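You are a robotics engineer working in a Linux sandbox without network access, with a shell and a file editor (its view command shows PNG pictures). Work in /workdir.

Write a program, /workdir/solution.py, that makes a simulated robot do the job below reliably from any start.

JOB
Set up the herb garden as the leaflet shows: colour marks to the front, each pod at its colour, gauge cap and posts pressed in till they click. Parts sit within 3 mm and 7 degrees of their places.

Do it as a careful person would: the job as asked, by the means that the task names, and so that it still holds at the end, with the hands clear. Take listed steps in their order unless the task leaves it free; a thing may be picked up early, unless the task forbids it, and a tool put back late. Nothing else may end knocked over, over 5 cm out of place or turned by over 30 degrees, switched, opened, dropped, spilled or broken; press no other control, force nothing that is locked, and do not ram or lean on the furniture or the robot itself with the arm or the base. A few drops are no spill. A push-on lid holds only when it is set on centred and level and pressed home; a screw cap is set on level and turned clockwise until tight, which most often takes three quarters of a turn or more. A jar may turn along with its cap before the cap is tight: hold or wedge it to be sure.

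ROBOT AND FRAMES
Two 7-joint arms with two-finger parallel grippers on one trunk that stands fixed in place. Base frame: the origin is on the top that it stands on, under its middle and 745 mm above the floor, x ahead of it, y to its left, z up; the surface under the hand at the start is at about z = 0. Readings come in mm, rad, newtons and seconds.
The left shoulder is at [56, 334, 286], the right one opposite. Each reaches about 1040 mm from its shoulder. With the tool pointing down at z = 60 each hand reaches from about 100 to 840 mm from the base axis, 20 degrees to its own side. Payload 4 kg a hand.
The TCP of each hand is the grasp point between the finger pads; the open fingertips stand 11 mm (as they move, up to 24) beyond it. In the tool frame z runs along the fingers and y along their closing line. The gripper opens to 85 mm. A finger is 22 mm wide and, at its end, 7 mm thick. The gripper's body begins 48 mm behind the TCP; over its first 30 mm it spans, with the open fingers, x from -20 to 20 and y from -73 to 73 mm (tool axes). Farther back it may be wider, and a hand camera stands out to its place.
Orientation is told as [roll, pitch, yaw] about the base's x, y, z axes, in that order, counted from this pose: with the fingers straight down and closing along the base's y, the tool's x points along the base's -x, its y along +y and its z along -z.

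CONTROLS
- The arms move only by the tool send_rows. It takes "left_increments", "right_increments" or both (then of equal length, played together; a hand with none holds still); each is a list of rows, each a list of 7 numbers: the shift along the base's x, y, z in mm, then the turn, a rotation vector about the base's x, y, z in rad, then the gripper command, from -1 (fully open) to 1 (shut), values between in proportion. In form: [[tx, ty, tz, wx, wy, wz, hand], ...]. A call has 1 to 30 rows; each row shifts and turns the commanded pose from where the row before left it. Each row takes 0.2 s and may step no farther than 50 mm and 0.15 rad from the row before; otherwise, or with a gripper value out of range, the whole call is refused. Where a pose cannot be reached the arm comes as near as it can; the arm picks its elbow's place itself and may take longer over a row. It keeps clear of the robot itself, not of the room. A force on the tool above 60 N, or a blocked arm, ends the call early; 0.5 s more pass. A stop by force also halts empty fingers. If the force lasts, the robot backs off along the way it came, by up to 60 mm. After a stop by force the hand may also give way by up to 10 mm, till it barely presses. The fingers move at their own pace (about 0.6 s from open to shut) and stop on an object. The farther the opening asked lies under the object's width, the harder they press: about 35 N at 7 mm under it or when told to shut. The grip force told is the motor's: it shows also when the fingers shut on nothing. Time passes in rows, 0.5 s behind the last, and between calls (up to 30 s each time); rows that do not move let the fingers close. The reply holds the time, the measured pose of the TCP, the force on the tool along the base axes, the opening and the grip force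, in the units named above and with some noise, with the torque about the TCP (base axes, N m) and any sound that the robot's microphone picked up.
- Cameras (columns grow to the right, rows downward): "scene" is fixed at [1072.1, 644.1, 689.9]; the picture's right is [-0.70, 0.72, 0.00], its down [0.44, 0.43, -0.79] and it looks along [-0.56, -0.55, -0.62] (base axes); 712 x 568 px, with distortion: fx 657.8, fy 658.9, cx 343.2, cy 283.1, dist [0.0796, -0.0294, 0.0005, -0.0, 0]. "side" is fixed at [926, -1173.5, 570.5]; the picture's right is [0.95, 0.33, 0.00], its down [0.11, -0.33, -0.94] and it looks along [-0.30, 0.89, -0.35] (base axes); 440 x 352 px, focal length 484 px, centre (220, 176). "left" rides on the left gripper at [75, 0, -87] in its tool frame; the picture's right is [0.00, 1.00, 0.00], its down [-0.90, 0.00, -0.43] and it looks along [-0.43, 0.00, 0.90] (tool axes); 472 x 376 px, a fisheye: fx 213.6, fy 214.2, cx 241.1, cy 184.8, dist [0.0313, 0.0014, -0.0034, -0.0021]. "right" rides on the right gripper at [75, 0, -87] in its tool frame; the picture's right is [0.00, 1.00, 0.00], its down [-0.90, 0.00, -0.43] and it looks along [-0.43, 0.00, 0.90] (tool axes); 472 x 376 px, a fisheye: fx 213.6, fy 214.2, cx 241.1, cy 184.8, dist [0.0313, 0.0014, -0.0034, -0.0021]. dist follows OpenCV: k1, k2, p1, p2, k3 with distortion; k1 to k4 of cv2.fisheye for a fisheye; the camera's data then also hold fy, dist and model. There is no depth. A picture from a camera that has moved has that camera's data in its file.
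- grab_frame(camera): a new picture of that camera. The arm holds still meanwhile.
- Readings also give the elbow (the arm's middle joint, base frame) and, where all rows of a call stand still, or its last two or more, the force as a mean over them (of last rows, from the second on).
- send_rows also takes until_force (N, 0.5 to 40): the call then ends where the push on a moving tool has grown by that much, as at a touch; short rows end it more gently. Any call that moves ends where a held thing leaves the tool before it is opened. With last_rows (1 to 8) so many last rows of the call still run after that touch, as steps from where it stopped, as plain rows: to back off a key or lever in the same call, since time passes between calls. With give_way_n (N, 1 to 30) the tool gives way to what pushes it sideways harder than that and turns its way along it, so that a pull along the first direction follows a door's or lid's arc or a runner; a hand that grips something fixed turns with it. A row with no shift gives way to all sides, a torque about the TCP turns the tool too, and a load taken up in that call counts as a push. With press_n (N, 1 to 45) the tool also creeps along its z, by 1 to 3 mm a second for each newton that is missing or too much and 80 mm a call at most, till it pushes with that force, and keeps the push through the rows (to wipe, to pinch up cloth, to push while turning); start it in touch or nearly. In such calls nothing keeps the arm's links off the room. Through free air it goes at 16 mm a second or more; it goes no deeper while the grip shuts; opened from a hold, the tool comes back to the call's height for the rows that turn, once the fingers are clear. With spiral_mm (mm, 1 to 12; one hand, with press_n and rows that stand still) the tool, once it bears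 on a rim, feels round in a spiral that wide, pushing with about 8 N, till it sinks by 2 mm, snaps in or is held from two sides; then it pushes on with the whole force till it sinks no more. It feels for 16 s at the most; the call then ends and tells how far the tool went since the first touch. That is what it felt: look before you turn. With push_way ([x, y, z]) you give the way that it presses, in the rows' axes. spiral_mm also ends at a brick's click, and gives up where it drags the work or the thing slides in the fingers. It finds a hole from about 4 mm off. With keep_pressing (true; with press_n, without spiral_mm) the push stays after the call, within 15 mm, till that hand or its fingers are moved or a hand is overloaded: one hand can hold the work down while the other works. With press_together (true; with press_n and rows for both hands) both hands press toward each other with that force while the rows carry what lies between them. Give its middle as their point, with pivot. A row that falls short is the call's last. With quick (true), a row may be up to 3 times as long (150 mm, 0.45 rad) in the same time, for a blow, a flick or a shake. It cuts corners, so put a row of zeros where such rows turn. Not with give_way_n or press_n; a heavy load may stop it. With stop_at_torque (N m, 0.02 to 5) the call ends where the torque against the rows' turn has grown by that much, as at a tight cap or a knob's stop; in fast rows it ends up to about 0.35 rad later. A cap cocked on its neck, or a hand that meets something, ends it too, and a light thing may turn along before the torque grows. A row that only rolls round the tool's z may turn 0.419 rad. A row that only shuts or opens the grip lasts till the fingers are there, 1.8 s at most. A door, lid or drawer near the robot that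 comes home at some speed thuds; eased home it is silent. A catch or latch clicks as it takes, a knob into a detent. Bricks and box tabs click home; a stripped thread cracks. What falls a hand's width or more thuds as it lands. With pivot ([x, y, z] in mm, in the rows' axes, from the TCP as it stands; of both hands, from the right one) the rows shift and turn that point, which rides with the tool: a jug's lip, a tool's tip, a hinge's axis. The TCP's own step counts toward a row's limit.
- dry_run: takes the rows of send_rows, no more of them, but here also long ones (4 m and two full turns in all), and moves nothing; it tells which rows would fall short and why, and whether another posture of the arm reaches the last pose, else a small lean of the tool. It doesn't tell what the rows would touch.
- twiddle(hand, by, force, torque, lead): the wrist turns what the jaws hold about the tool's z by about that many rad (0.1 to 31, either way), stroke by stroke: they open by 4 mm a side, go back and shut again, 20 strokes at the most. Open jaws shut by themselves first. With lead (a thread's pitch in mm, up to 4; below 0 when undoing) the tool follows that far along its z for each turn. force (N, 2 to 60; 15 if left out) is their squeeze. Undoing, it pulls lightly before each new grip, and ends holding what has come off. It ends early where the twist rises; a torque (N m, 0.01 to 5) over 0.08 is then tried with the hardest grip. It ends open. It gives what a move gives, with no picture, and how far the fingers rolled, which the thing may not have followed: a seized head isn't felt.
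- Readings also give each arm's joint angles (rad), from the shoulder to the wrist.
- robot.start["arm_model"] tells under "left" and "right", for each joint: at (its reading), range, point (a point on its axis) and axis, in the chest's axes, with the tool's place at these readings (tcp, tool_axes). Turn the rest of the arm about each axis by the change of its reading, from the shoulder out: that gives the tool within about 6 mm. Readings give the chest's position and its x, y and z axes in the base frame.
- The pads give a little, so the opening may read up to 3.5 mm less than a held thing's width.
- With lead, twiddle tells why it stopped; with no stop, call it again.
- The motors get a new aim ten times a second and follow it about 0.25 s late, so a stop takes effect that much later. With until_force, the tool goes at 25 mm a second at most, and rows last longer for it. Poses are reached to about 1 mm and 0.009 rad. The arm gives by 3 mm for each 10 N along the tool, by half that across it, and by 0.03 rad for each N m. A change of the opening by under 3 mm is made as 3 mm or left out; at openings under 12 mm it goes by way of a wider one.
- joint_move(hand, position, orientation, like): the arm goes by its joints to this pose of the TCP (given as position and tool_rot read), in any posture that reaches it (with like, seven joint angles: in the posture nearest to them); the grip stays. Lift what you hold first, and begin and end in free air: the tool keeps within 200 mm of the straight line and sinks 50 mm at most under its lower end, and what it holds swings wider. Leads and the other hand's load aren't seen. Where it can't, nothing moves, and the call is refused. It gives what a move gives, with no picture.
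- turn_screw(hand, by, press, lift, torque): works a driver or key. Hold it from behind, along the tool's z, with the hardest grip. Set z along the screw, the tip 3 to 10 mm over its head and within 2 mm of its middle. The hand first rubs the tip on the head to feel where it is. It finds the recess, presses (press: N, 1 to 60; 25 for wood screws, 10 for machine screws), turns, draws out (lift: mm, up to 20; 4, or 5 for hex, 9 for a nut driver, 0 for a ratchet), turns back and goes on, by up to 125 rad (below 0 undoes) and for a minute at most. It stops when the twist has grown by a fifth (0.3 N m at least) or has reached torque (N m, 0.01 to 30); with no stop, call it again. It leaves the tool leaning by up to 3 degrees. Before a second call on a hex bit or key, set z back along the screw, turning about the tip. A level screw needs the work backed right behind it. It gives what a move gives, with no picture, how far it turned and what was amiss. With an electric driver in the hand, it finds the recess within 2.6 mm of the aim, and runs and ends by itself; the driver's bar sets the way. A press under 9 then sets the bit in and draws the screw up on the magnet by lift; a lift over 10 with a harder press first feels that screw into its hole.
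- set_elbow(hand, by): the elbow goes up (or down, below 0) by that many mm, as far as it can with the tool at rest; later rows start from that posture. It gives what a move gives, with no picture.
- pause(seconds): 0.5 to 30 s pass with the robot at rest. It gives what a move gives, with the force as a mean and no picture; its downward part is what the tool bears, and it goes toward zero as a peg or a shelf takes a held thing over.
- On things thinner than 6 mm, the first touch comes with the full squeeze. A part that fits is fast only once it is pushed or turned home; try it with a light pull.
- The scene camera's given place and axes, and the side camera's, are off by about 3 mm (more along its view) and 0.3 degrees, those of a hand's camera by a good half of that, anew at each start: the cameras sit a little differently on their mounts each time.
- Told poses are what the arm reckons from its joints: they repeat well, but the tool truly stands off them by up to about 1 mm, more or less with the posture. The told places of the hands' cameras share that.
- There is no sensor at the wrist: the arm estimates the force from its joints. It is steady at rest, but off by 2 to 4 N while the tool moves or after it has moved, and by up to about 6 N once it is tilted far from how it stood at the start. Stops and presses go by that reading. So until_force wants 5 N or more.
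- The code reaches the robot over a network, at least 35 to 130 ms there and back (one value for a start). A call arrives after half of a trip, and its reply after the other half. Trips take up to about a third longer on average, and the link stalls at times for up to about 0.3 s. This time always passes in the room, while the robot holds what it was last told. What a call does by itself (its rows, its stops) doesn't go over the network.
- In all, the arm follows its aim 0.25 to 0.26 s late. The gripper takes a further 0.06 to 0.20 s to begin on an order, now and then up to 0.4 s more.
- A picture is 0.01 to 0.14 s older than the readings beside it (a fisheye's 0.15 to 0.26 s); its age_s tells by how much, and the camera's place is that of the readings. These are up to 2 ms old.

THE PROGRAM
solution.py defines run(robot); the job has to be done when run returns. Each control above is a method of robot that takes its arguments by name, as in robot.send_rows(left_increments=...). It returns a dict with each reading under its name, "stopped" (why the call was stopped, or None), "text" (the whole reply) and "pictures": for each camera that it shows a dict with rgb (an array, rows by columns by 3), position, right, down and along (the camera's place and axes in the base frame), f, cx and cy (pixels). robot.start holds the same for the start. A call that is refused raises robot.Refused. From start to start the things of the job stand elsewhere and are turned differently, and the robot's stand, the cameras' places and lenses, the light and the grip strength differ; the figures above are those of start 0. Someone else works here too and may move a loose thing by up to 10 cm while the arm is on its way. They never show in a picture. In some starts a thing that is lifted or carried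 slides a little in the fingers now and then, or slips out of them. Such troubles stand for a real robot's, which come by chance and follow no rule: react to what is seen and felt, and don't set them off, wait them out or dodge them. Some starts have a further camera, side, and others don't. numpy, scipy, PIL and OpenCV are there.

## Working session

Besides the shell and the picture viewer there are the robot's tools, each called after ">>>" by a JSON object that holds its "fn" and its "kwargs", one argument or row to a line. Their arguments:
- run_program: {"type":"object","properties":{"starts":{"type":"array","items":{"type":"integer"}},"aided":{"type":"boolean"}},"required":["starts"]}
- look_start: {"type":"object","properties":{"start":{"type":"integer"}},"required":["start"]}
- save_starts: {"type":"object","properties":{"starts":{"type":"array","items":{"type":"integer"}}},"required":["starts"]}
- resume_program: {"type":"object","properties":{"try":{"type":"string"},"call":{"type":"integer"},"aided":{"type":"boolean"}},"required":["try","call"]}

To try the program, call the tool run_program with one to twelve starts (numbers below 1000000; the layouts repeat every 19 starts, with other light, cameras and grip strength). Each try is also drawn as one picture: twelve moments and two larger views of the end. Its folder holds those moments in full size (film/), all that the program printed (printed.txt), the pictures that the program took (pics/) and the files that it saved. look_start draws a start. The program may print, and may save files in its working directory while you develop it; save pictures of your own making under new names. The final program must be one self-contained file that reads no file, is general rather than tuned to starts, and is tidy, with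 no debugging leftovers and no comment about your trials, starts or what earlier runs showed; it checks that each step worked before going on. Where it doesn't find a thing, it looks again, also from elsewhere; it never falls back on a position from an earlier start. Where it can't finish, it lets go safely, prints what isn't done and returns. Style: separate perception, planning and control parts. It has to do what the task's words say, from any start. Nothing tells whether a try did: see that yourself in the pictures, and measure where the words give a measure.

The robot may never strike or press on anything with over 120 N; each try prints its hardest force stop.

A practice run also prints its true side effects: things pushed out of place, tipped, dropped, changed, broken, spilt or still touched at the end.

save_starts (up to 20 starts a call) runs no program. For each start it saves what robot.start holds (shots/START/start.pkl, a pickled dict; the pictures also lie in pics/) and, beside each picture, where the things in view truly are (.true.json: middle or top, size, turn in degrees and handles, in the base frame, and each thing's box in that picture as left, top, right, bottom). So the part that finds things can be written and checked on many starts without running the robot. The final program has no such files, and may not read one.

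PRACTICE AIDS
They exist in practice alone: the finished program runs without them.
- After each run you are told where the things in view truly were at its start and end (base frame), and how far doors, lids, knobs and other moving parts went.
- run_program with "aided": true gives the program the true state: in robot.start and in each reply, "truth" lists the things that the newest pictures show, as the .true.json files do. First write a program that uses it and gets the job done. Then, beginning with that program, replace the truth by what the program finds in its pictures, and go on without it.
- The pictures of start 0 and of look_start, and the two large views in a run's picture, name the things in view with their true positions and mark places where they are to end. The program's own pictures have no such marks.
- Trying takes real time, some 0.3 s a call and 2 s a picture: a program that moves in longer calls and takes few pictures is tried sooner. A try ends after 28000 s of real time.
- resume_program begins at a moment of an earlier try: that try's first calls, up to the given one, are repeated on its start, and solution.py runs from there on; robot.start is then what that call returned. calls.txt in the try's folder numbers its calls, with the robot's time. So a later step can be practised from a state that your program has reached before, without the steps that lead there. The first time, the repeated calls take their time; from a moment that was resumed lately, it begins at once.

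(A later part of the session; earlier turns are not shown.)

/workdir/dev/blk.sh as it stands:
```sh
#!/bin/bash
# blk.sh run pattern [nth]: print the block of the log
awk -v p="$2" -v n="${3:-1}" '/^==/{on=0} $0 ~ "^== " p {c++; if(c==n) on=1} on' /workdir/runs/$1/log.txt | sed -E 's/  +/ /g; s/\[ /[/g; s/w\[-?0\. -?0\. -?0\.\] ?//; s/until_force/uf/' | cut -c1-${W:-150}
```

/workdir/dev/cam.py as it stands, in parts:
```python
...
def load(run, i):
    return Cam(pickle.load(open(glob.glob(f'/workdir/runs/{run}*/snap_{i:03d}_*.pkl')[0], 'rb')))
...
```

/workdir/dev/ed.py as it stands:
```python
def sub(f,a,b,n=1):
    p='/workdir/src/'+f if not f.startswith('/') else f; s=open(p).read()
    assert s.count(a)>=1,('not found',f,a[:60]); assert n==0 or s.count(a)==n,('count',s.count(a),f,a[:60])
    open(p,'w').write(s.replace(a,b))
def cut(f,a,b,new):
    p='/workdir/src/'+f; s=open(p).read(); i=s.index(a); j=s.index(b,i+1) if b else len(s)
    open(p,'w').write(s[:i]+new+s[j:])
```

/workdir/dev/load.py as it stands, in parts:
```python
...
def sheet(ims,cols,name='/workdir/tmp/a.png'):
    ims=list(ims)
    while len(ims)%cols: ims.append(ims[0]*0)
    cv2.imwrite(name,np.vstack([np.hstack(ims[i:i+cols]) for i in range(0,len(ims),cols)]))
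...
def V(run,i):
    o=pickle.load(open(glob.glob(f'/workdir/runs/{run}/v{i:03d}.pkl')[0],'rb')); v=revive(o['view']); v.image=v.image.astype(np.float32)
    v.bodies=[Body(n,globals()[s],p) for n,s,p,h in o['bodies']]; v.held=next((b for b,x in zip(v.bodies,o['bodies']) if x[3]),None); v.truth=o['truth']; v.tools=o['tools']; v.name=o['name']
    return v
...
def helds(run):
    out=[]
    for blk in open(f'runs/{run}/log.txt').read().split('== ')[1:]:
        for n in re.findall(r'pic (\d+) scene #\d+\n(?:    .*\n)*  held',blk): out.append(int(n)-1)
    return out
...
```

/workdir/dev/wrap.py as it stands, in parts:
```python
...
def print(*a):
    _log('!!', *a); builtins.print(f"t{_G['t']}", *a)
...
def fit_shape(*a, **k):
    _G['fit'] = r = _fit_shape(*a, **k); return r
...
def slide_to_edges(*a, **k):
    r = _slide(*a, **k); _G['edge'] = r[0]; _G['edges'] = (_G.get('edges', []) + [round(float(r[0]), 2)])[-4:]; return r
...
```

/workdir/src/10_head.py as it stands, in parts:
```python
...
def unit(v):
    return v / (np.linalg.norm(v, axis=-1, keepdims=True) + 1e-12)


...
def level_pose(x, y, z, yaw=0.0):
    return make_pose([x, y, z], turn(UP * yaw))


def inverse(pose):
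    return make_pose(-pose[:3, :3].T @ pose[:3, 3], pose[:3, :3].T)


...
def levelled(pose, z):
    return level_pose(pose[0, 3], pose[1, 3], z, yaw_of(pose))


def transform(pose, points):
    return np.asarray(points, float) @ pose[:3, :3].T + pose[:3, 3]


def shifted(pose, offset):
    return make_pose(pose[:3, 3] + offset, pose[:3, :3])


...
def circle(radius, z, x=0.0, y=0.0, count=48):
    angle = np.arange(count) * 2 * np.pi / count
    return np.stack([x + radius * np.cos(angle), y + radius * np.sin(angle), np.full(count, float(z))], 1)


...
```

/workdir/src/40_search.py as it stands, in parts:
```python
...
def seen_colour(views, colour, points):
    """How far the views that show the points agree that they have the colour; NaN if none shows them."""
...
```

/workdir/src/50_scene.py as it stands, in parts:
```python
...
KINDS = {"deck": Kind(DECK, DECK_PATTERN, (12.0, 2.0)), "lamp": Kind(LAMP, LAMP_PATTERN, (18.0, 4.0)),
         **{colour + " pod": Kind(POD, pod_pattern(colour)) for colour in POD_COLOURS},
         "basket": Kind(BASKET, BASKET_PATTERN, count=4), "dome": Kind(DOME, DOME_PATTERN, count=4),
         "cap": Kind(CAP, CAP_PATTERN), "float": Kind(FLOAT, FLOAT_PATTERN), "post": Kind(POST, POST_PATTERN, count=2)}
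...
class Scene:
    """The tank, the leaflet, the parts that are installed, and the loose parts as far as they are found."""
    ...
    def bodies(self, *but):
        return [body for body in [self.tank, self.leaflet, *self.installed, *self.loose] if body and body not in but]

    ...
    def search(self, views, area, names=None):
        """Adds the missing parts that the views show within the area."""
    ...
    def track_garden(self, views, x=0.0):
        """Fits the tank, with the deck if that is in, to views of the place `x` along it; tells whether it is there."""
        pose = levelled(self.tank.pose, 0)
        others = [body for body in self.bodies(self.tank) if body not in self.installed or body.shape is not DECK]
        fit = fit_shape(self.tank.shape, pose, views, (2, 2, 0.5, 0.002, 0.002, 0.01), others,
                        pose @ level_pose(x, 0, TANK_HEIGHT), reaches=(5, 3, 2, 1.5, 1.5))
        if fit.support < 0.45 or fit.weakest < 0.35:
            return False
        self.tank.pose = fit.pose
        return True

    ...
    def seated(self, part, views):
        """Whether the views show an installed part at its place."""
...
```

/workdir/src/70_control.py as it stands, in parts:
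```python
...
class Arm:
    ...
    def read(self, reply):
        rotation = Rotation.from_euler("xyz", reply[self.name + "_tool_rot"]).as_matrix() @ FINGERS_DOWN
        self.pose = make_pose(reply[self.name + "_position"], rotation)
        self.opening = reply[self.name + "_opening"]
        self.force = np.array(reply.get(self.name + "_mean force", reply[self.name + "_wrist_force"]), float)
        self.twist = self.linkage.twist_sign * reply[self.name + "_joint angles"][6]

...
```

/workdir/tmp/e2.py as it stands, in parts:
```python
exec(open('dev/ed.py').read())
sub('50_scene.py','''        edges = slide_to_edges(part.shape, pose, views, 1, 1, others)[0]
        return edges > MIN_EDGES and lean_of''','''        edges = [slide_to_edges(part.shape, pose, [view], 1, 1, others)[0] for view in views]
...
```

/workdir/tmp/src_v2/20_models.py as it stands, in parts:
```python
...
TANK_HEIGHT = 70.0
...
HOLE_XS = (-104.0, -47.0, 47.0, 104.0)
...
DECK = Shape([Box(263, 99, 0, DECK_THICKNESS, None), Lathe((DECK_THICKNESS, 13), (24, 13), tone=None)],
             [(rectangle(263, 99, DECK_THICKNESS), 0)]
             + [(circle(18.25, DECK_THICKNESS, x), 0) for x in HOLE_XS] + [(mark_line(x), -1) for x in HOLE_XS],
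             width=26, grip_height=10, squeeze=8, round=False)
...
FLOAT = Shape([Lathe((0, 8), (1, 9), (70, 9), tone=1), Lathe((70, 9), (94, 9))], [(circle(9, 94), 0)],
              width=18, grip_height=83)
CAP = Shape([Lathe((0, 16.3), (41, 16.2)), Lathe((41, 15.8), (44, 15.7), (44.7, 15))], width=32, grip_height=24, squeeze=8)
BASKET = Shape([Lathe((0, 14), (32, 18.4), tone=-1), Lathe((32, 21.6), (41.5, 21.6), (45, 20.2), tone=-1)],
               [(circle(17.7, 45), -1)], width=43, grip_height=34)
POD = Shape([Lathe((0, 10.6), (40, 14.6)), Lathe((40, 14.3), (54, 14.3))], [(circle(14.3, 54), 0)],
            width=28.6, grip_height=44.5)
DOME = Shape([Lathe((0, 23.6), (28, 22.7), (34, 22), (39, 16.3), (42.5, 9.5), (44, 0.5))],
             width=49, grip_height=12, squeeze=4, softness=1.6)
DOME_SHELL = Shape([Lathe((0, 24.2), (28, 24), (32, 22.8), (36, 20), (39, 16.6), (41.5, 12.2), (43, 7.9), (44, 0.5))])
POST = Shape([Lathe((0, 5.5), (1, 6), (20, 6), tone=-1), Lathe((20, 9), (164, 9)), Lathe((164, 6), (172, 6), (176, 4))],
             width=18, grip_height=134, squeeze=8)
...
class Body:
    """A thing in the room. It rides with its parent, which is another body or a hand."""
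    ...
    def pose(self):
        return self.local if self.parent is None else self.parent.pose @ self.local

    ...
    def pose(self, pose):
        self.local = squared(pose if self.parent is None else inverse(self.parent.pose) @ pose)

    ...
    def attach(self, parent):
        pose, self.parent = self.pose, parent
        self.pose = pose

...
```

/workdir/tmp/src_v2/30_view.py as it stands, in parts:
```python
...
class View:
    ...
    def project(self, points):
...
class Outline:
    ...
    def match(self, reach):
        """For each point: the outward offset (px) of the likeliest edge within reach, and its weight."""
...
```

```bash
cd /workdir && cat > dev/t16.py <<'E'
exec(open('dev/load.py').read())
def crop(v,point,span,size=400,gamma=.7):
    c=v.project(np.array(point,float)); s=size/(2*span*v.focal[0]/np.linalg.norm(v.eye-point)); A=np.array([[s,0,size/2-s*c[0]],[0,s,size/2-s*c[1]]])
    im=cv2.warpAffine(v.image[...,::-1],A,(size,size),flags=cv2.INTER_CUBIC); return (255*(im.clip(0,255)/255)**gamma).astype(np.uint8)
if __name__=='__main__':
    run=sys.argv[1]; p=eval(sys.argv[2]); span=float(sys.argv[3])
    sheet([crop(V(run,int(n)),p,span,360) for n in sys.argv[4:]],min(4,len(sys.argv)-4))
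E
python dev/t16.py 012_start21 '[530,-170,90]' 110 127 128 132 137; grep -n 'dome' runs/012_start21/log.txt | tail -5 | cut -c1-120; python - <<'E'
import pickle
for n in (128,130,132,133):
    o=pickle.load(open(f'/workdir/runs/012_start21/v{n}.pkl','rb')); print(n,[(t['centre'],t['tilt']) for t in o['truth'] if 'dome' in t['name']])
E
```

```text
563:== dome 104.0 t463.8 cpu 41
564: choose dome [461. 327.   4.] left pitch 0.2 cost 3.7
567:  refine True dome edge 0.51 [461.  328.5   4. ] yaw -0.00 tilt [-0.  0.]
570:  refine True dome edge 0.46 [460.9 328.5   4. ] yaw -0.00 tilt [0. 0.]
616:    ODD dome [623.0, -137.0, 22.0] yaw -108.0 tilt 180 true - belief [102. -12. -70.]
128 [([517.0, 26.0, 92.0], 0), ([518.0, -31.0, 92.0], 0), ([519.0, -126.0, 92.0], 0), ([520.0, -183.0, 92.0], 0)]
130 [([517.0, 26.0, 92.0], 0), ([518.0, -31.0, 92.0], 0), ([519.0, -126.0, 92.0], 0), ([520.0, -183.0, 92.0], 0)]
132 [([517.0, 26.0, 92.0], 0), ([518.0, -31.0, 92.0], 0), ([519.0, -126.0, 92.0], 0), ([520.0, -183.0, 92.0], 0)]
133 [([517.0, 26.0, 92.0], 0), ([517.0, -31.0, 92.0], 0), ([520.0, -124.0, 92.0], 0), ([623.0, -137.0, 22.0], 180)]
```

View /workdir/tmp/a.png

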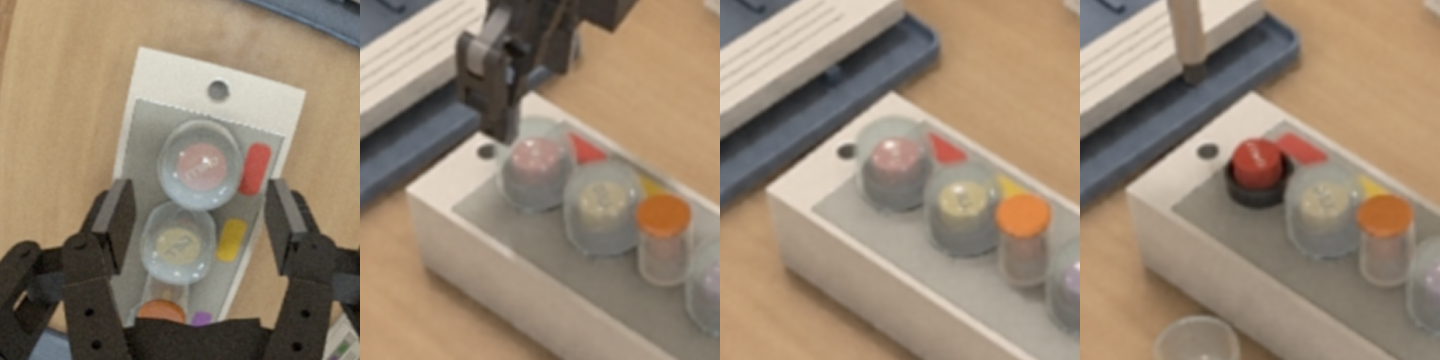

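```bash
cd /workdir && cat > dev/t17.py <<'E'
exec(open('dev/load.py').read())
def tr(v,word,p):
    c=[np.array(t['centre']) for t in v.truth if word in t['name']]; return min(c,key=lambda c:np.linalg.norm((c-p)[:2]))
out={}
for d in sorted(glob.glob('runs/01[12]_start*')):
    run=d[5:]; seen=set()
    for n in helds(run):
        h=V(run,n); b=h.held
        if b.shape is not DOME or b.pose[2,3]<100: continue
        tool=h.tools[h.name][0]; pads=tool@level_pose(0,0,14); sc=Scene(); sc.tank=h.bodies[0]; sc.tank=[x for x in h.bodies if x.name=='tank'][0]
        sc.installed=[x for x in h.bodies if x is not b and x.name not in('tank','leaflet') and np.linalg.norm((x.pose-sc.tank.pose)[:2,3])<150]; sc.loose=[b]
        x=min(HOLE_XS,key=lambda x:np.linalg.norm((transform(sc.tank.pose,[x,0,0])-b.middle)[:2])); sc.track_garden([h],x)
        seat=transform(sc.tank.pose,[x,0,70]); off=tr(h,'basket',seat)-seat
        t=tr(h,'dome',b.middle+[0,0,0]); t=min([np.array(q['centre']) for q in h.truth if 'dome' in q['name']],key=lambda c:np.linalg.norm(c-b.middle))
        ax=unit(tool[:3,:2].T*[1,1,0])
        def err(name,pose): e=t-transform(pose,DOME.middle)-off*[1,1,0]; out.setdefault(name,[]).append([*(ax@e),e[2]])
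        err('prior',b.pose)
        for name,fr in (('now',(.4,1,.5,.003,.006,1e-6)),('x1.5',(1.5,1,.3,.003,.006,1e-6)),('x1.5 z1',(1.5,1,1,.003,.006,1e-6)),('x1.5 tilt',(1.5,1,.3,.003,.03,1e-6))):
            err(name,fit_shape(DOME_SHELL,b.pose,[h],fr,(),pads,(4,2.5,1.5,1.5)).pose)
        out.setdefault('pitch',[]).append([tool[2,0],0,0])
p=np.array(out.pop('pitch'))[:,0]
for k,e in out.items():
    e=np.array(e); print(k.ljust(10),len(e),'mean',e.mean(0),'sd',e.std(0),'lateral',np.percentile(np.hypot(e[:,0],e[:,1]),[50,85,100]))
e=np.array(out['prior'])
for q in np.unique(p.round(1)): s=p.round(1)==q; print(q,s.sum(),e[s].mean(0),e[s].std(0), np.array(out['x1.5'])[s].mean(0))
E
python dev/t17.py
```

```text
prior      80 mean [-0.52  0.25 -0.06] sd [0.92 0.7  0.82] lateral [1.08 1.8  2.47]
now        80 mean [-0.52  0.07 -0.04] sd [0.86 0.59 0.84] lateral [1.06 1.65 2.02]
x1.5       80 mean [-0.63  0.08 -0.05] sd [0.76 0.58 0.83] lateral [1.05 1.56 2.25]
x1.5 z1    80 mean [-0.6   0.07  0.06] sd [0.71 0.58 0.86] lateral [1.02 1.52 2.14]
x1.5 tilt  80 mean [-0.69  0.06 -0.06] sd [0.72 0.58 0.83] lateral [1.04 1.59 2.26]
-0.2 1 [ 0.19 -0.03  0.02] [0. 0. 0.] [ 0.42 -0.05 -0.02]
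0.0 72 [-0.55  0.28  0.03] [0.85 0.67 0.34] [-0.67  0.09  0.04]
0.2 7 [-0.32 -0.04 -1.03] [1.49 0.93 2.35] [-0.39 -0.02 -1.04]
```

```bash
cd /workdir && for r in runs/012_start*; do r=${r#runs/}; echo -n "${r#012_start}: "; for k in 1 2 3 4; do W=400 dev/blk.sh $r dome $k | grep -A1 "uf': 5.0" | grep 'part in tank' | head -1 | sed -E 's/ part in tank frame \[[^ ]+ [^ ]+ ([^ ]+) ?\].* ([01])\.0$/\1(\2)/' | tr '\n' ' '; done; echo; done; W=175 dev/blk.sh 012_start26 cap 1 | grep -v '^ pic' | tail -32 | cut -c1-125
```

```text
11: 73.8(1) 70.(0) 70.(0) 74.7(1) 
12: 72.5(1) 72.(1) 73.5(1) 73.4(1) 
14: 74.9(1) 72.9(1) 71.6(1) 69.5(1) 
15: 74.9(1) 76.6(1) 78.6(1) 72.1(1) 
17: 75.5(1) 77.2(1) 68.8(0) 68.9(0) 
18: 73.3(1) 73.4(1) 68.7(0) 71.5(1) 
19: 73.5(1) 69.8(1) 69.3(1) 69.5(0) 
20: 69.7(0) 73.(1) 81.1(1) 73.8(1) 
21: 74.2(1) 74.4(1) 71.3(1) 69.6(0) 
26: 69.9(1) 75.(1) 73.8(1) 71.4(1) 
35: 71.9(1) 78.4(1) 76.9(1) 
8: 84.4(1) 70.5(1) 69.2(0) 72.6(1) 
 garden True 0.82/0.78/700 [528.5 151. 0.3] yaw 12.56 tilt [-0. 0.]
 #98 t159.8 r n2 d[0.6 -0.6 -10. ] -> [527.0, 148.9, 157.1] F[1. 0.3 1. ] o31.9/34.0 
 #99 t160.8 r n2 d[0.9 -0.2 -2.5] -> [527.9, 149.4, 155.2] F[0.7 0. 1.7] o31.9/34.2 
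 #100 t161.8 r n2 d[0.3 -0.6 -1.2] -> [528.5, 148.1, 154.3] F[1.5 -0.5 1.9] o31.9/34.2 
 part in tank frame [0.1 -0.5 105.8] yaw 30.19 tilt [-2. -1.] 0.48
 #101 t164.6 r n9 d[0. 0. -40.8] {'uf': 8.0} -> [528.3, 148.3, 119.9] F[-0.2 -0.5 0.9] o31.9/34.9 TOUCH 
 part in tank frame [-0.1 -0.2 71.4] yaw 30.19 tilt [-2. -1.] 1.0
 #102 t165.6 r n1 d[0. 0. 0.] -> [528.3, 148.3, 119.8] F[-0.1 -0.4 0.4] o40.7/0.1 
 #103 t166.8 r n3 d[0. 0. 42.7] -> [528.1, 148.1, 163.1] F[-0.9 0.8 0.9] o40.7/0.0 
 garden True 0.83/0.80/774 [528.2 151.2 0. ] yaw 12.60 tilt [0. 0.]
 #105 t168.1 r n1 d[0. 0. 0.] -> [528.2, 148.1, 162.8] F[-0.9 0.8 1. ] o0.0/22.7 
 #106 t169.1 r n2 d[-0.1 -1.1 -12.3] -> [528.6, 146.6, 150.0] F[-0.1 2.2 0.5] o0.0/23.3 
 #107 t170.6 r n3 d[0. 0. -12.] {'uf': 8.0} -> [529.3, 147.3, 143.2] F[1.3 -0.2 1.9] o0.0/24.2 TOUCH 
 #108 t171.8 r n3 d[0. 0. -7.] -> [529.3, 147.1, 142.9] F[0. -0.8 8.9] o0.0/24.6 
 #109 t173.0 r n3 d[0. 0. -7.] -> [530.1, 146.9, 142.3] F[-1.2 -2.5 15.6] o0.0/24.9 
 #110 t174.2 r n3 d[0. 0. -7.] -> [530.5, 147.4, 142.1] F[-3.6 -5.6 24.9] o0.0/25.3 
 #111 t175.4 r n3 d[0. 0. -7.] -> [530.5, 147.4, 142.0] F[-6.8 -7.5 33.9] o0.0/24.9 
 #112 t176.6 r n3 d[0. 0. -6.] -> [530.4, 147.4, 141.9] F[-8.8 -9.8 40.4] o0.0/25.0 
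 #113 t177.5 r n2 d[0. 0. -4.1] -> [530.5, 147.3, 142.1] F[-10.8 -11.6 45.7] o0.0/25.1 
 #114 t178.3 r n1 d[0. 0. -2.5] -> [530.5, 147.3, 142.0] F[-12. -13. 49.6] o0.0/24.8 
 #115 t179.1 r n1 d[0. 0. -2.] -> [530.4, 147.4, 142.0] F[-12.8 -13.9 52.2] o0.0/24.7 
 #116 t180.9 r n6 d[0. 0. 45.6] -> [528.5, 146.8, 146.3] F[1.1 0.5 -0.2] o0.0/22.2 
 #117 t181.9 r n2 d[0. 0. 25.] -> [528.3, 146.8, 171.9] F[0. 0.6 0.6] o0.0/22.3 
 #118 t182.7 r n1 d[0. 0. 0.] -> [528.4, 146.8, 171.1] F[-0.2 0.6 0.3] o0.0/22.8 
 #119 t183.8 r n3 d[0. 0. -12.] {'uf': 8.0} -> [528.4, 146.7, 159.3] F[0.2 0.2 0.5] o0.0/22.5 
 #120 t185.0 r n3 d[0. 0. -7.] -> [528.3, 146.8, 152.5] F[0.6 0.8 0.1] o0.0/22.7 
 #121 t186.2 r n3 d[0. 0. -7.] -> [528.6, 147.0, 145.8] F[1.1 1.2 1.9] o0.0/21.7 
 #122 t187.4 r n3 d[0. 0. 17.] -> [529.0, 146.8, 163.2] F[-0.8 0.3 1. ] o0.0/22.3 
 #123 t188.5 r n2 d[0. 0. 25.] -> [528.7, 147.1, 187.5] F[-0.8 1.5 0.8] o0.0/22.4 
 garden True 0.82/0.80/758 [529.3 150.6 0.1] yaw 12.54 tilt [0. 0.]
 seated True edge [0.61, 0.42] 0.86/0.72/84 [0. -0.1 71.5] yaw 30.00 tilt [-1. 1.]
 saved state 3 at call 125
```

```bash
cd /workdir && python - <<'E'
import pickle,glob,numpy as np,collections
first=[];last=[]
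for d in sorted(glob.glob('runs/01[12]_start*')):
    hist={}
    for f in sorted(glob.glob(d+'/v*.pkl'))[70:]:
        o=pickle.load(open(f,'rb')); T=o['truth']
        B=[np.array(t['centre']) for t in T if 'basket' in t['name'] and t['centre'][2]>55]
        for t in T:
            if 'dome' in t['name'] and 88<t['centre'][2]<97 and B:
                c=np.array(t['centre']); b=min(B,key=lambda b:np.linalg.norm((b-c)[:2])); e=np.linalg.norm((b-c)[:2])
                if e<6:
                    k=next((k for k in hist if np.linalg.norm(np.array(k)-b[:2])<20),tuple(b[:2])); hist.setdefault(k,[]).append((round(e,1),c[2],t['tilt']))
    for k,h in hist.items():
        first.append(h[0][0]); last.append(h[-1][0])
        if max(x[0] for x in h)>1.9 or any(x[1]!=92 or x[2] for x in h[1:]): print(d[5:],[x if x[1]!=92 or x[2] else float(x[0]) for x in h][::2])
print(sorted(collections.Counter(map(float,first)).items()),sorted(collections.Counter(map(float,last)).items()))
E
```

```text
011_start13 [(np.float64(0.0), np.float64(92.0), 1), (np.float64(0.0), np.float64(92.0), 1), (np.float64(0.0), np.float64(92.0), 1), (np.float64(0.0), np.float64(92.0), 1), (np.float64(0.0), np.float64(92.0), 1), (np.float64(0.0), np.float64(92.0), 1), (np.float64(0.0), np.float64(92.0), 1), (np.float64(0.0), np.float64(92.0), 1), (np.float64(0.0), np.float64(92.0), 1), (np.float64(0.0), np.float64(92.0), 1), (np.float64(0.0), np.float64(92.0), 1), (np.float64(0.0), np.float64(92.0), 1), (np.float64(0.0), np.float64(92.0), 1)]
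011_start13 [(np.float64(0.0), np.float64(92.0), 1), (np.float64(0.0), np.float64(92.0), 1), (np.float64(0.0), np.float64(92.0), 1), (np.float64(0.0), np.float64(92.0), 1), (np.float64(0.0), np.float64(92.0), 1), (np.float64(0.0), np.float64(92.0), 1), (np.float64(0.0), np.float64(92.0), 1), (np.float64(0.0), np.float64(92.0), 1)]
011_start8 [(np.float64(0.0), np.float64(92.0), 1), (np.float64(0.0), np.float64(92.0), 1), (np.float64(0.0), np.float64(92.0), 1), (np.float64(0.0), np.float64(92.0), 1), (np.float64(0.0), np.float64(92.0), 1), (np.float64(0.0), np.float64(92.0), 1), (np.float64(0.0), np.float64(92.0), 1), (np.float64(0.0), np.float64(92.0), 1), (np.float64(0.0), np.float64(92.0), 1), (np.float64(0.0), np.float64(92.0), 1)]
012_start8 [(np.float64(0.0), np.float64(93.0), 1), (np.float64(0.0), np.float64(93.0), 1), (np.float64(0.0), np.float64(93.0), 1), (np.float64(0.0), np.float64(93.0), 1), (np.float64(0.0), np.float64(93.0), 1), (np.float64(0.0), np.float64(93.0), 1), (np.float64(0.0), np.float64(93.0), 1), (np.float64(0.0), np.float64(93.0), 1), (np.float64(0.0), np.float64(93.0), 1), (np.float64(0.0), np.float64(93.0), 1), (np.float64(0.0), np.float64(93.0), 1), (np.float64(0.0), np.float64(93.0), 1), (np.float64(0.0), np.float64(93.0), 1), (np.float64(0.0), np.float64(93.0), 1), (np.float64(0.0), np.float64(93.0), 1), (np.float64(0.0), np.float64(92.0), 1), (np.float64(0.0), np.float64(92.0), 1), (np.float64(0.0), np.float64(92.0), 1), (np.float64(0.0), np.float64(92.0), 1)]
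[(0.0, 70), (1.0, 10)] [(0.0, 67), (1.0, 11), (1.4, 2)]
```

```bash
cd /workdir && python - <<'E'
import re,glob
for d in sorted(glob.glob('runs/01[12]_start*')):
    out=[]
    for blk in open(d+'/log.txt').read().split('== ')[1:]:
        if not blk.startswith(('cap','post')) or 'saved state' not in blk: continue
        L=blk.split('\n'); z=[re.search(r'\[ *(\S+) +(\S+) +(\S+?) ?\]',l).group(3) for p,l in zip(L,L[1:]) if 'part in tank' in l and 'until' in p]
        rows=[(float(re.search(r'-> \[.*?, .*?, (.*?)\]',l).group(1)),[float(x) for x in re.search(r'F\[(.*?)\]',l).group(1).split()],'snap' in l,' o0.0' in l) for l in L if re.match(r' +#\d+ t',l)]
        i=next((k for k,r in enumerate(rows) if r[2]),None)
        if not z: continue
        if i is None: out.append(f'{blk[:3]} {z[-1]} NONE')
        elif not rows[i][3]: out.append(f'{blk[:3]} {z[-1]} in hand')
        else: out.append(f'{blk[:3]} {z[-1]} F{rows[i-1][1][2]:.0f}-{rows[i][1][2]:.0f} side{(rows[i][1][0]**2+rows[i][1][1]**2)**.5:.0f} dz{rows[i][0]-rows[i-1][0]:.1f} z{rows[i][0]:.0f}')
    print(d[6:].replace('_start','/').ljust(6),' | '.join(out))
E
W=150 dev/blk.sh 012_start21 float 1 | grep -v '^ pic' | tail -26 | cut -c1-130
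```

```text
11/10  cap 71.2 F17-25 side10 dz-0.8 z140 | pos 51.4 F3-14 side3 dz-0.8 z252 | pos 51.5 F7-13 side2 dz-1.1 z252
11/13  cap 71.3 F18-27 side8 dz-1.0 z140 | pos 51.2 F15-27 side3 dz-1.0 z252 | pos 51.2 F21-31 side8 dz-0.8 z251
11/16  
11/3   cap 71.1 F18-28 side7 dz-0.9 z140 | pos 51.5 F12-20 side4 dz-1.0 z252 | pos 51.2 F8-16 side4 dz-1.3 z252
11/4   cap 71.4 F5-13 side6 dz-0.9 z140 | pos 51.2 F16-27 side4 dz-1.1 z252 | pos 51.6 F16-24 side1 dz-0.8 z253
11/5   cap 70.6 F6-17 side6 dz-0.8 z140 | pos 68.8 F19-28 side7 dz-1.0 z252 | pos 51.2 F9-18 side6 dz-0.7 z252
11/6   cap 71.3 F8-19 side6 dz-1.1 z140 | pos 50.9 F17-25 side4 dz-1.1 z253 | pos 51.2 F10-20 side3 dz-0.9 z252
11/7   
11/8   cap 71.1 F14-24 side7 dz-1.3 z140 | pos 50.8 F12-21 side3 dz-1.0 z251 | pos 50.9 F16-24 side8 dz-1.2 z251
11/9   cap 72.2 F22-30 side12 dz-0.8 z139 | pos 51. F13-23 side6 dz-1.0 z252 | pos 51.3 F16-23 side5 dz-1.0 z252
12/11  cap 71.4 F16-26 side11 dz-1.2 z139 | pos 51.3 F16-24 side6 dz-0.7 z252 | pos 51.3 F17-27 side1 dz-1.0 z252
12/12  cap 70.9 F23-33 side8 dz-0.8 z140 | pos 51.1 F26-36 side9 dz-1.2 z252 | pos 51.5 F4-16 side2 dz-1.3 z252
12/14  cap 71.7 F12-20 side4 dz-1.0 z140 | pos 50.9 F12-24 side5 dz-1.0 z251 | pos 50.5 F21-27 side6 dz-1.0 z250
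12/15  cap 71.9 F10-20 side5 dz-1.2 z140 | pos 54. F6-12 side2 dz-1.0 z252 | pos 51.4 F12-22 side4 dz-1.0 z252
12/17  cap 71.3 F15-26 side9 dz-1.0 z140 | pos 51.3 F12-21 side2 dz-0.9 z252 | pos 51.2 F20-31 side4 dz-1.1 z251
12/18  cap 71.2 F8-18 side6 dz-1.2 z140 | pos 51.4 F9-15 side1 dz-1.0 z252 | pos 51.2 F15-26 side5 dz-0.8 z253
12/19  cap 71.8 F17-27 side7 dz-0.8 z140 | pos 50.8 F18-26 side6 dz-0.9 z251 | pos 50.9 F16-27 side4 dz-1.1 z251
12/20  cap 71. F13-23 side7 dz-1.3 z140 | pos 51. F5-17 side3 dz-1.2 z252 | pos 50.9 F8-19 side3 dz-0.9 z251
12/21  cap 72.6 F11-22 side7 dz-1.0 z140 | pos 50.9 F18-29 side7 dz-1.0 z252 | pos 51.5 F13-21 side2 dz-0.9 z252
12/26  cap 71.4 NONE | pos 51.4 F12-23 side4 dz-1.1 z252 | pos 51.4 F18-28 side3 dz-1.0 z252
12/35  cap 74.6 F6-21 side5 dz-1.2 z140 | pos 54.4 F7-18 side3 dz-1.1 z252 | pos 51. F9-16 side4 dz-0.9 z253
12/8   cap 70.8 F14-22 side8 dz-1.0 z140 | pos 51.1 F18-28 side6 dz-1.1 z251 | pos 50.8 F22-31 side8 dz-1.2 z251
 #76 t114.8 r n12 d[-85.5 -337.1 240.2] w[5. 29. -196.] -> [430.1, -411.6, 365.8] F[0.5 -0.5 -0.7] o35.3/0.2 
 #78 t119.0 l n18 d[132.8 -332.4 77.1] w[-2. 3. -508.] -> [526.4, -79.5, 212.1] F[-0.7 -0.4 -0.4] o17.9/20.4 
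 true held - belief, tool axes [-0.9 -0.8 -0.4] tilt 0 vs 0.3
 true held - belief, tool axes [-0.9 -0.8 -0.4] tilt 0 vs 0.3
 held 0.66 moved [-0.1 -0.2 -0. ] [0. -0. -0.]
 garden True 0.59/0.53/780 [524.5 -78.3 0.2] yaw -89.11 tilt [0. -0.]
 #81 t120.6 l n2 d[-2.4 1.3 -14.4] -> [524.6, -77.5, 197.9] F[0. 0.4 -0.3] o17.9/20.4 
 part in tank frame [-0.7 -0.2 91.4] yaw 59.77 tilt [-3. 3.] 0.75
 #82 t121.9 l n18 d[0. 0. -87.4] {'uf': 8.0} -> [523.8, -78.5, 192.4] F[0.4 0.3 0.8] o17.9/20.8 TOUCH 
 part in tank frame [0.2 -1. 85.9] yaw 59.77 tilt [-3. 3.] 1.0
 true held - belief, tool axes [-1.4 -0.9 -0.1] tilt 1 vs 0.3
 true held - belief, tool axes [-1.4 -0.9 -0.1] tilt 1 vs 0.3
 held 0.54 moved [-0.1 -0.3 -0.1] [0. -0. -0.]
 #85 t139.6 l n3 d[0. 0. 0.] {'press_n': 10, 'spiral_mm': 4} -> [523.8, -75.2, 189.3] F[-0.4 -0.4 7.7] o17.5/20.7 {'the left tool 
 part in tank frame [-2.5 -0.9 82.9] yaw 59.54 tilt [-10. 2.] 
 true held - belief, tool axes [0.3 0.8 -3. ] tilt 2 vs 0.7
 true held - belief, tool axes [0.3 0.8 -3. ] tilt 2 vs 0.7
 held 0.51 moved [0. 1.2 -3.1] [-1. -0. 0.]
 #88 t141.1 l n2 d[0. 0. 20.] -> [524.5, -72.0, 202.4] F[0.4 -0.5 0. ] o17.5/20.4 
 #90 t145.4 l n18 d[-131.1 325.2 -70.2] w[11. -2. 516.] -> [392.4, 253.3, 132.5] F[-0.2 0.3 0.2] o17.5/19.7 
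 #91 t146.3 l n2 d[1.8 -0.9 -3.3] -> [395.0, 252.0, 129.3] F[-0.1 1. 0.1] o17.5/20.6 
 #92 t147.3 l n2 d[-0.5 0.3 -0.1] -> [394.9, 252.2, 129.1] F[-0.1 1.1 -0.2] o17.5/20.6 
 #93 t149.2 l n6 d[0. 0. -28.] {'uf': 8.0} -> [394.6, 252.2, 107.2] F[-0.2 0.3 -0.2] o17.5/20.3 TOUCH 
 #94 t150.2 l n1 d[0. 0. 0.] -> [394.6, 252.2, 107.1] F[0. 0.3 -0.7] o27.0/0.1 
 #95 t151.3 l n3 d[0. 0. 33.] -> [393.7, 252.5, 140.4] F[-0.5 -0.3 -1.3] o27.0/0.1 
!! Setback: the float cannot be set down as it is held.
```

```bash
cd /workdir && cat > tmp/e3.py <<'E'
exec(open('dev/ed.py').read())
cut('50_scene.py','''        pose = levelled(self.tank.pose, 0)
        others = [body''','''        if fit.support < 0.45''','''        shape, pose = self.tank.shape, levelled(self.tank.pose, 0)
        others = [body for body in self.bodies(self.tank) if body not in self.installed or body.shape is not DECK]
        pushed = slide_to_edges(shape, pose, views, 16, 2, others)[1]
        pushed = fit_shape(shape, pushed, views, (4, 4, 0.3, 0.001, 0.001, 0.04), others, reaches=(8, 6, 4, 3)).pose
        fits = [fit_shape(shape, start, views, (2, 2, 0.5, 0.002, 0.002, 0.01), others,
                          start @ level_pose(x, 0, TANK_HEIGHT), reaches=(5, 3, 2, 1.5, 1.5))
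                for start in (pose, levelled(pushed, 0))]
        fit = fits[int(fits[1].support > fits[0].support + 0.03)]
''')
E
python tmp/e3.py; cat > dev/t18.py <<'E'
exec(open('dev/load.py').read())
rng=np.random.default_rng(1); out={}; bad=0; tot=0
for run in sys.argv[1:]:
    for n in helds(run):
        h=V(run,n); b=h.held; sc=Scene(); sc.tank=[x for x in h.bodies if x.name=='tank'][0]
        if np.linalg.norm((b.pose-sc.tank.pose)[:2,3])>200: continue
        sc.installed=[x for x in h.bodies if x is not b and x.name not in('tank','leaflet') and np.linalg.norm((x.pose-sc.tank.pose)[:2,3])<150]; sc.loose=[b]
        for o in sc.installed: o.attach(sc.tank)
        x=(inverse(sc.tank.pose)@b.pose)[0,3]; p0=sc.tank.pose; ok=sc.track_garden([h],x); ref=sc.tank.pose
        T={t['name']:np.array(t['centre']) for t in h.truth}
        if 'herb garden tank' in T:
            off=(T['herb garden tank']-sc.tank.middle)*[1,1,0]
            if np.linalg.norm(off)>3 or not ok: print(run[4:],n,b.name,ok,'tank off',off)
            c=[np.array(t['centre']) for t in h.truth if abs(t['size'][2]-b.shape.height)<3 and np.linalg.norm(np.array(t['centre'])-b.middle)<4]
            if c and abs(x)<50 and abs(h.tools[h.name][0][2,0])<.05: out.setdefault(b.name.split()[-1],[]).append(((c[0]-b.middle)-off)@h.tools[h.name][0][:3,:3])
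        a=rng.uniform(0,6.3); sc.tank.pose=shifted(p0@level_pose(0,0,0,rng.normal()*.015),rng.uniform(3,11)*np.array([np.cos(a),np.sin(a),0]))
        ok=sc.track_garden([h],x); e=np.linalg.norm(transform(sc.tank.pose,[x,0,70])-transform(ref,[x,0,70])); tot+=1
        if e>1: bad+=1; print('  perturbed',run[4:],n,b.name,ok,round(e,1))
print(bad,tot)
for k,e in out.items(): print(k,len(e),np.mean(e,0),np.std(e,0))
E
export OMP_NUM_THREADS=1; python dev/t18.py 012_start{21,26,35,11,12} > tmp/o1 & python dev/t18.py 012_start{14,15,17,18,19} >tmp/o2; wait; cat tmp/o1 tmp/o2
```

```text
  perturbed start21 21 deck False 4.0
  perturbed start21 131 post True 3.4
start21 143 lamp False tank off [-1.47 -0.18 -0.  ]
  perturbed start21 143 lamp False 9.4
start26 124 lamp False tank off [-0.81  0.87  0.  ]
  perturbed start26 124 lamp False 5.3
  perturbed start35 124 dome False 6.5
start35 151 lamp False tank off [-0.36 -0.04  0.  ]
  perturbed start35 151 lamp False 6.8
  perturbed start11 88 red pod True 1.4
start11 130 lamp False tank off [ 0.76 -1.48  0.  ]
  perturbed start11 130 lamp False 3.7
start12 122 lamp False tank off [0.35 0.85 0.  ]
  perturbed start12 122 lamp False 7.7
9 105
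deck 10 [-0.33  0.08  0.31] [0.92 0.39 0.32]
float 8 [-0.43  0.11 -0.78] [0.64 0.9  0.94]
basket 10 [ 0.23 -0.2  -0.17] [0.53 0.62 0.73]
pod 10 [-0.14 -0.15  0.14] [0.89 0.54 0.23]
dome 10 [-0.19 -0.18 -0.21] [0.59 0.48 0.45]
lamp 7 [-0.31 -0.04  0.03] [0.71 0.52 0.7 ]
start14 122 lamp False tank off [-1.59  0.08 -0.  ]
  perturbed start14 122 lamp False 6.8
  perturbed start15 19 deck True 1.2
start15 126 lamp False tank off [-0.26 -0.11  0.  ]
  perturbed start15 126 lamp False 5.9
start17 124 lamp False tank off [ 0.22 -0.48  0.  ]
  perturbed start17 124 lamp False 8.0
start18 122 lamp False tank off [ 1.23 -0.16  0.  ]
  perturbed start18 122 lamp False 3.3
  perturbed start19 78 red pod False 2.9
start19 120 lamp False tank off [-0.31  1.27 -0.  ]
  perturbed start19 120 lamp False 9.7
7 102
deck 9 [-0.22  0.36  0.43] [0.54 0.66 0.42]
float 5 [ 0.02 -0.07 -0.63] [0.67 0.57 0.28]
basket 10 [0.25 0.49 0.01] [0.71 0.6  0.43]
pod 10 [0.11 0.1  0.17] [0.71 0.48 1.14]
dome 13 [-0.59  0.36  0.07] [0.99 0.45 0.67]
lamp 10 [-0.89  0.01  0.17] [1.57 0.63 0.42]
```

```bash
cd /workdir && cat > dev/t19.py <<'E'
exec(open('dev/load.py').read())
out={}
for run in sys.argv[1:]:
    txt=open(f'runs/{run}/log.txt').read()
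    seats=None; final=V(run,helds(run)[-1]); tank=[x for x in final.bodies if x.name=='tank'][0]
    parts=[(x.name,x.shape,inverse(tank.pose)@x.pose) for x in final.bodies if x.name not in('tank','leaflet','deck','lamp')]
    ns=[int(n) for n in re.findall(r'pic (\d+) scene #\d+\n(?:    .*\n)*  garden.*\n  seated',txt)]
    for n in ns[:-1]:
        h,s=V(run,n-1),V(run,n); sc=Scene(); sc.tank=[x for x in h.bodies if x.name=='tank'][0]
        sc.installed=[x for x in h.bodies if x.name not in('tank','leaflet') and np.linalg.norm((x.pose-sc.tank.pose)[:2,3])<150]
        at=(inverse(sc.tank.pose)@h.tools[h.name][0])[0,3]
        for name,shape,loc in parts:
            if abs(loc[0,3]-at)>70 or shape in (FLOAT,POST): continue
            b=Body(name,shape,sc.tank.pose@loc); same=[x for x in sc.installed if x.shape is shape and np.linalg.norm(x.middle-b.middle)<5]
            here=[x for x in sc.installed if x.shape is not DECK and np.linalg.norm((x.middle-b.middle)[:2])<5]
            need={DOME:2,POD:1,BASKET:0,CAP:1}[shape]
            if len(here)-len(same)!=need: continue
            b=same[0] if same else b
            ok=sc.seated(b,[h,s]); e=[slide_to_edges(shape,b.pose,[v],1,1,[])[0] for v in (h,s)]
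            pat=[(c,w,p) for c,w,p in KINDS[name].pattern if w>0][:1]
            if shape is DOME: col=[1-np.nanmean(seen_colour([v],'dark',transform(b.pose,circle(19.5,13,count=16)))) for v in (h,s)]
            elif shape is BASKET: col=[np.nanmean(seen_colour([v],'dark',transform(b.pose,circle(19.8,45,count=16)))) for v in (h,s)]
            else: col=[np.nanmean(seen_colour([v],pat[0][0],transform(b.pose,pat[0][2]))) for v in (h,s)]
            out.setdefault((name.split()[-1],bool(same)),[]).append([ok,*e,*col])
for k in sorted(out):
    r=np.array(out[k],float); print(k,len(r),'ok',r[:,0].mean().round(2),*[f'{n}{np.nanpercentile(r[:,i+1],[0,5,50,95,100])}' for i,n in enumerate(('eh','es','ch','cs'))])
E
export OMP_NUM_THREADS=1; python -W ignore dev/t19.py 012_start{26,35,11,12,8,20} > tmp/o1 & python -W ignore dev/t19.py 012_start{14,15,17,18,19} >tmp/o2; wait; sed 's/ 0\./ ./g; s/\[0\./[./g; s/  */ /g' tmp/o1 tmp/o2; python dev/t16.py 012_start21 '[623,-137,22]' 60 133 134 137 142 143 146 138 145
```

```text
Traceback (most recent call last):
  File "/workdir/dev/t19.py", line 16, in <module>
    need={DOME:2,POD:1,BASKET:0,CAP:1}[shape]
         ^^^^^^^^^^^^^^^^^^^^^^^^^^^^^
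TypeError: unhashable type: 'Shape'
Traceback (most recent call last):
  File "/workdir/dev/t19.py", line 16, in <module>
    need={DOME:2,POD:1,BASKET:0,CAP:1}[shape]
         ^^^^^^^^^^^^^^^^^^^^^^^^^^^^^
TypeError: unhashable type: 'Shape'
```

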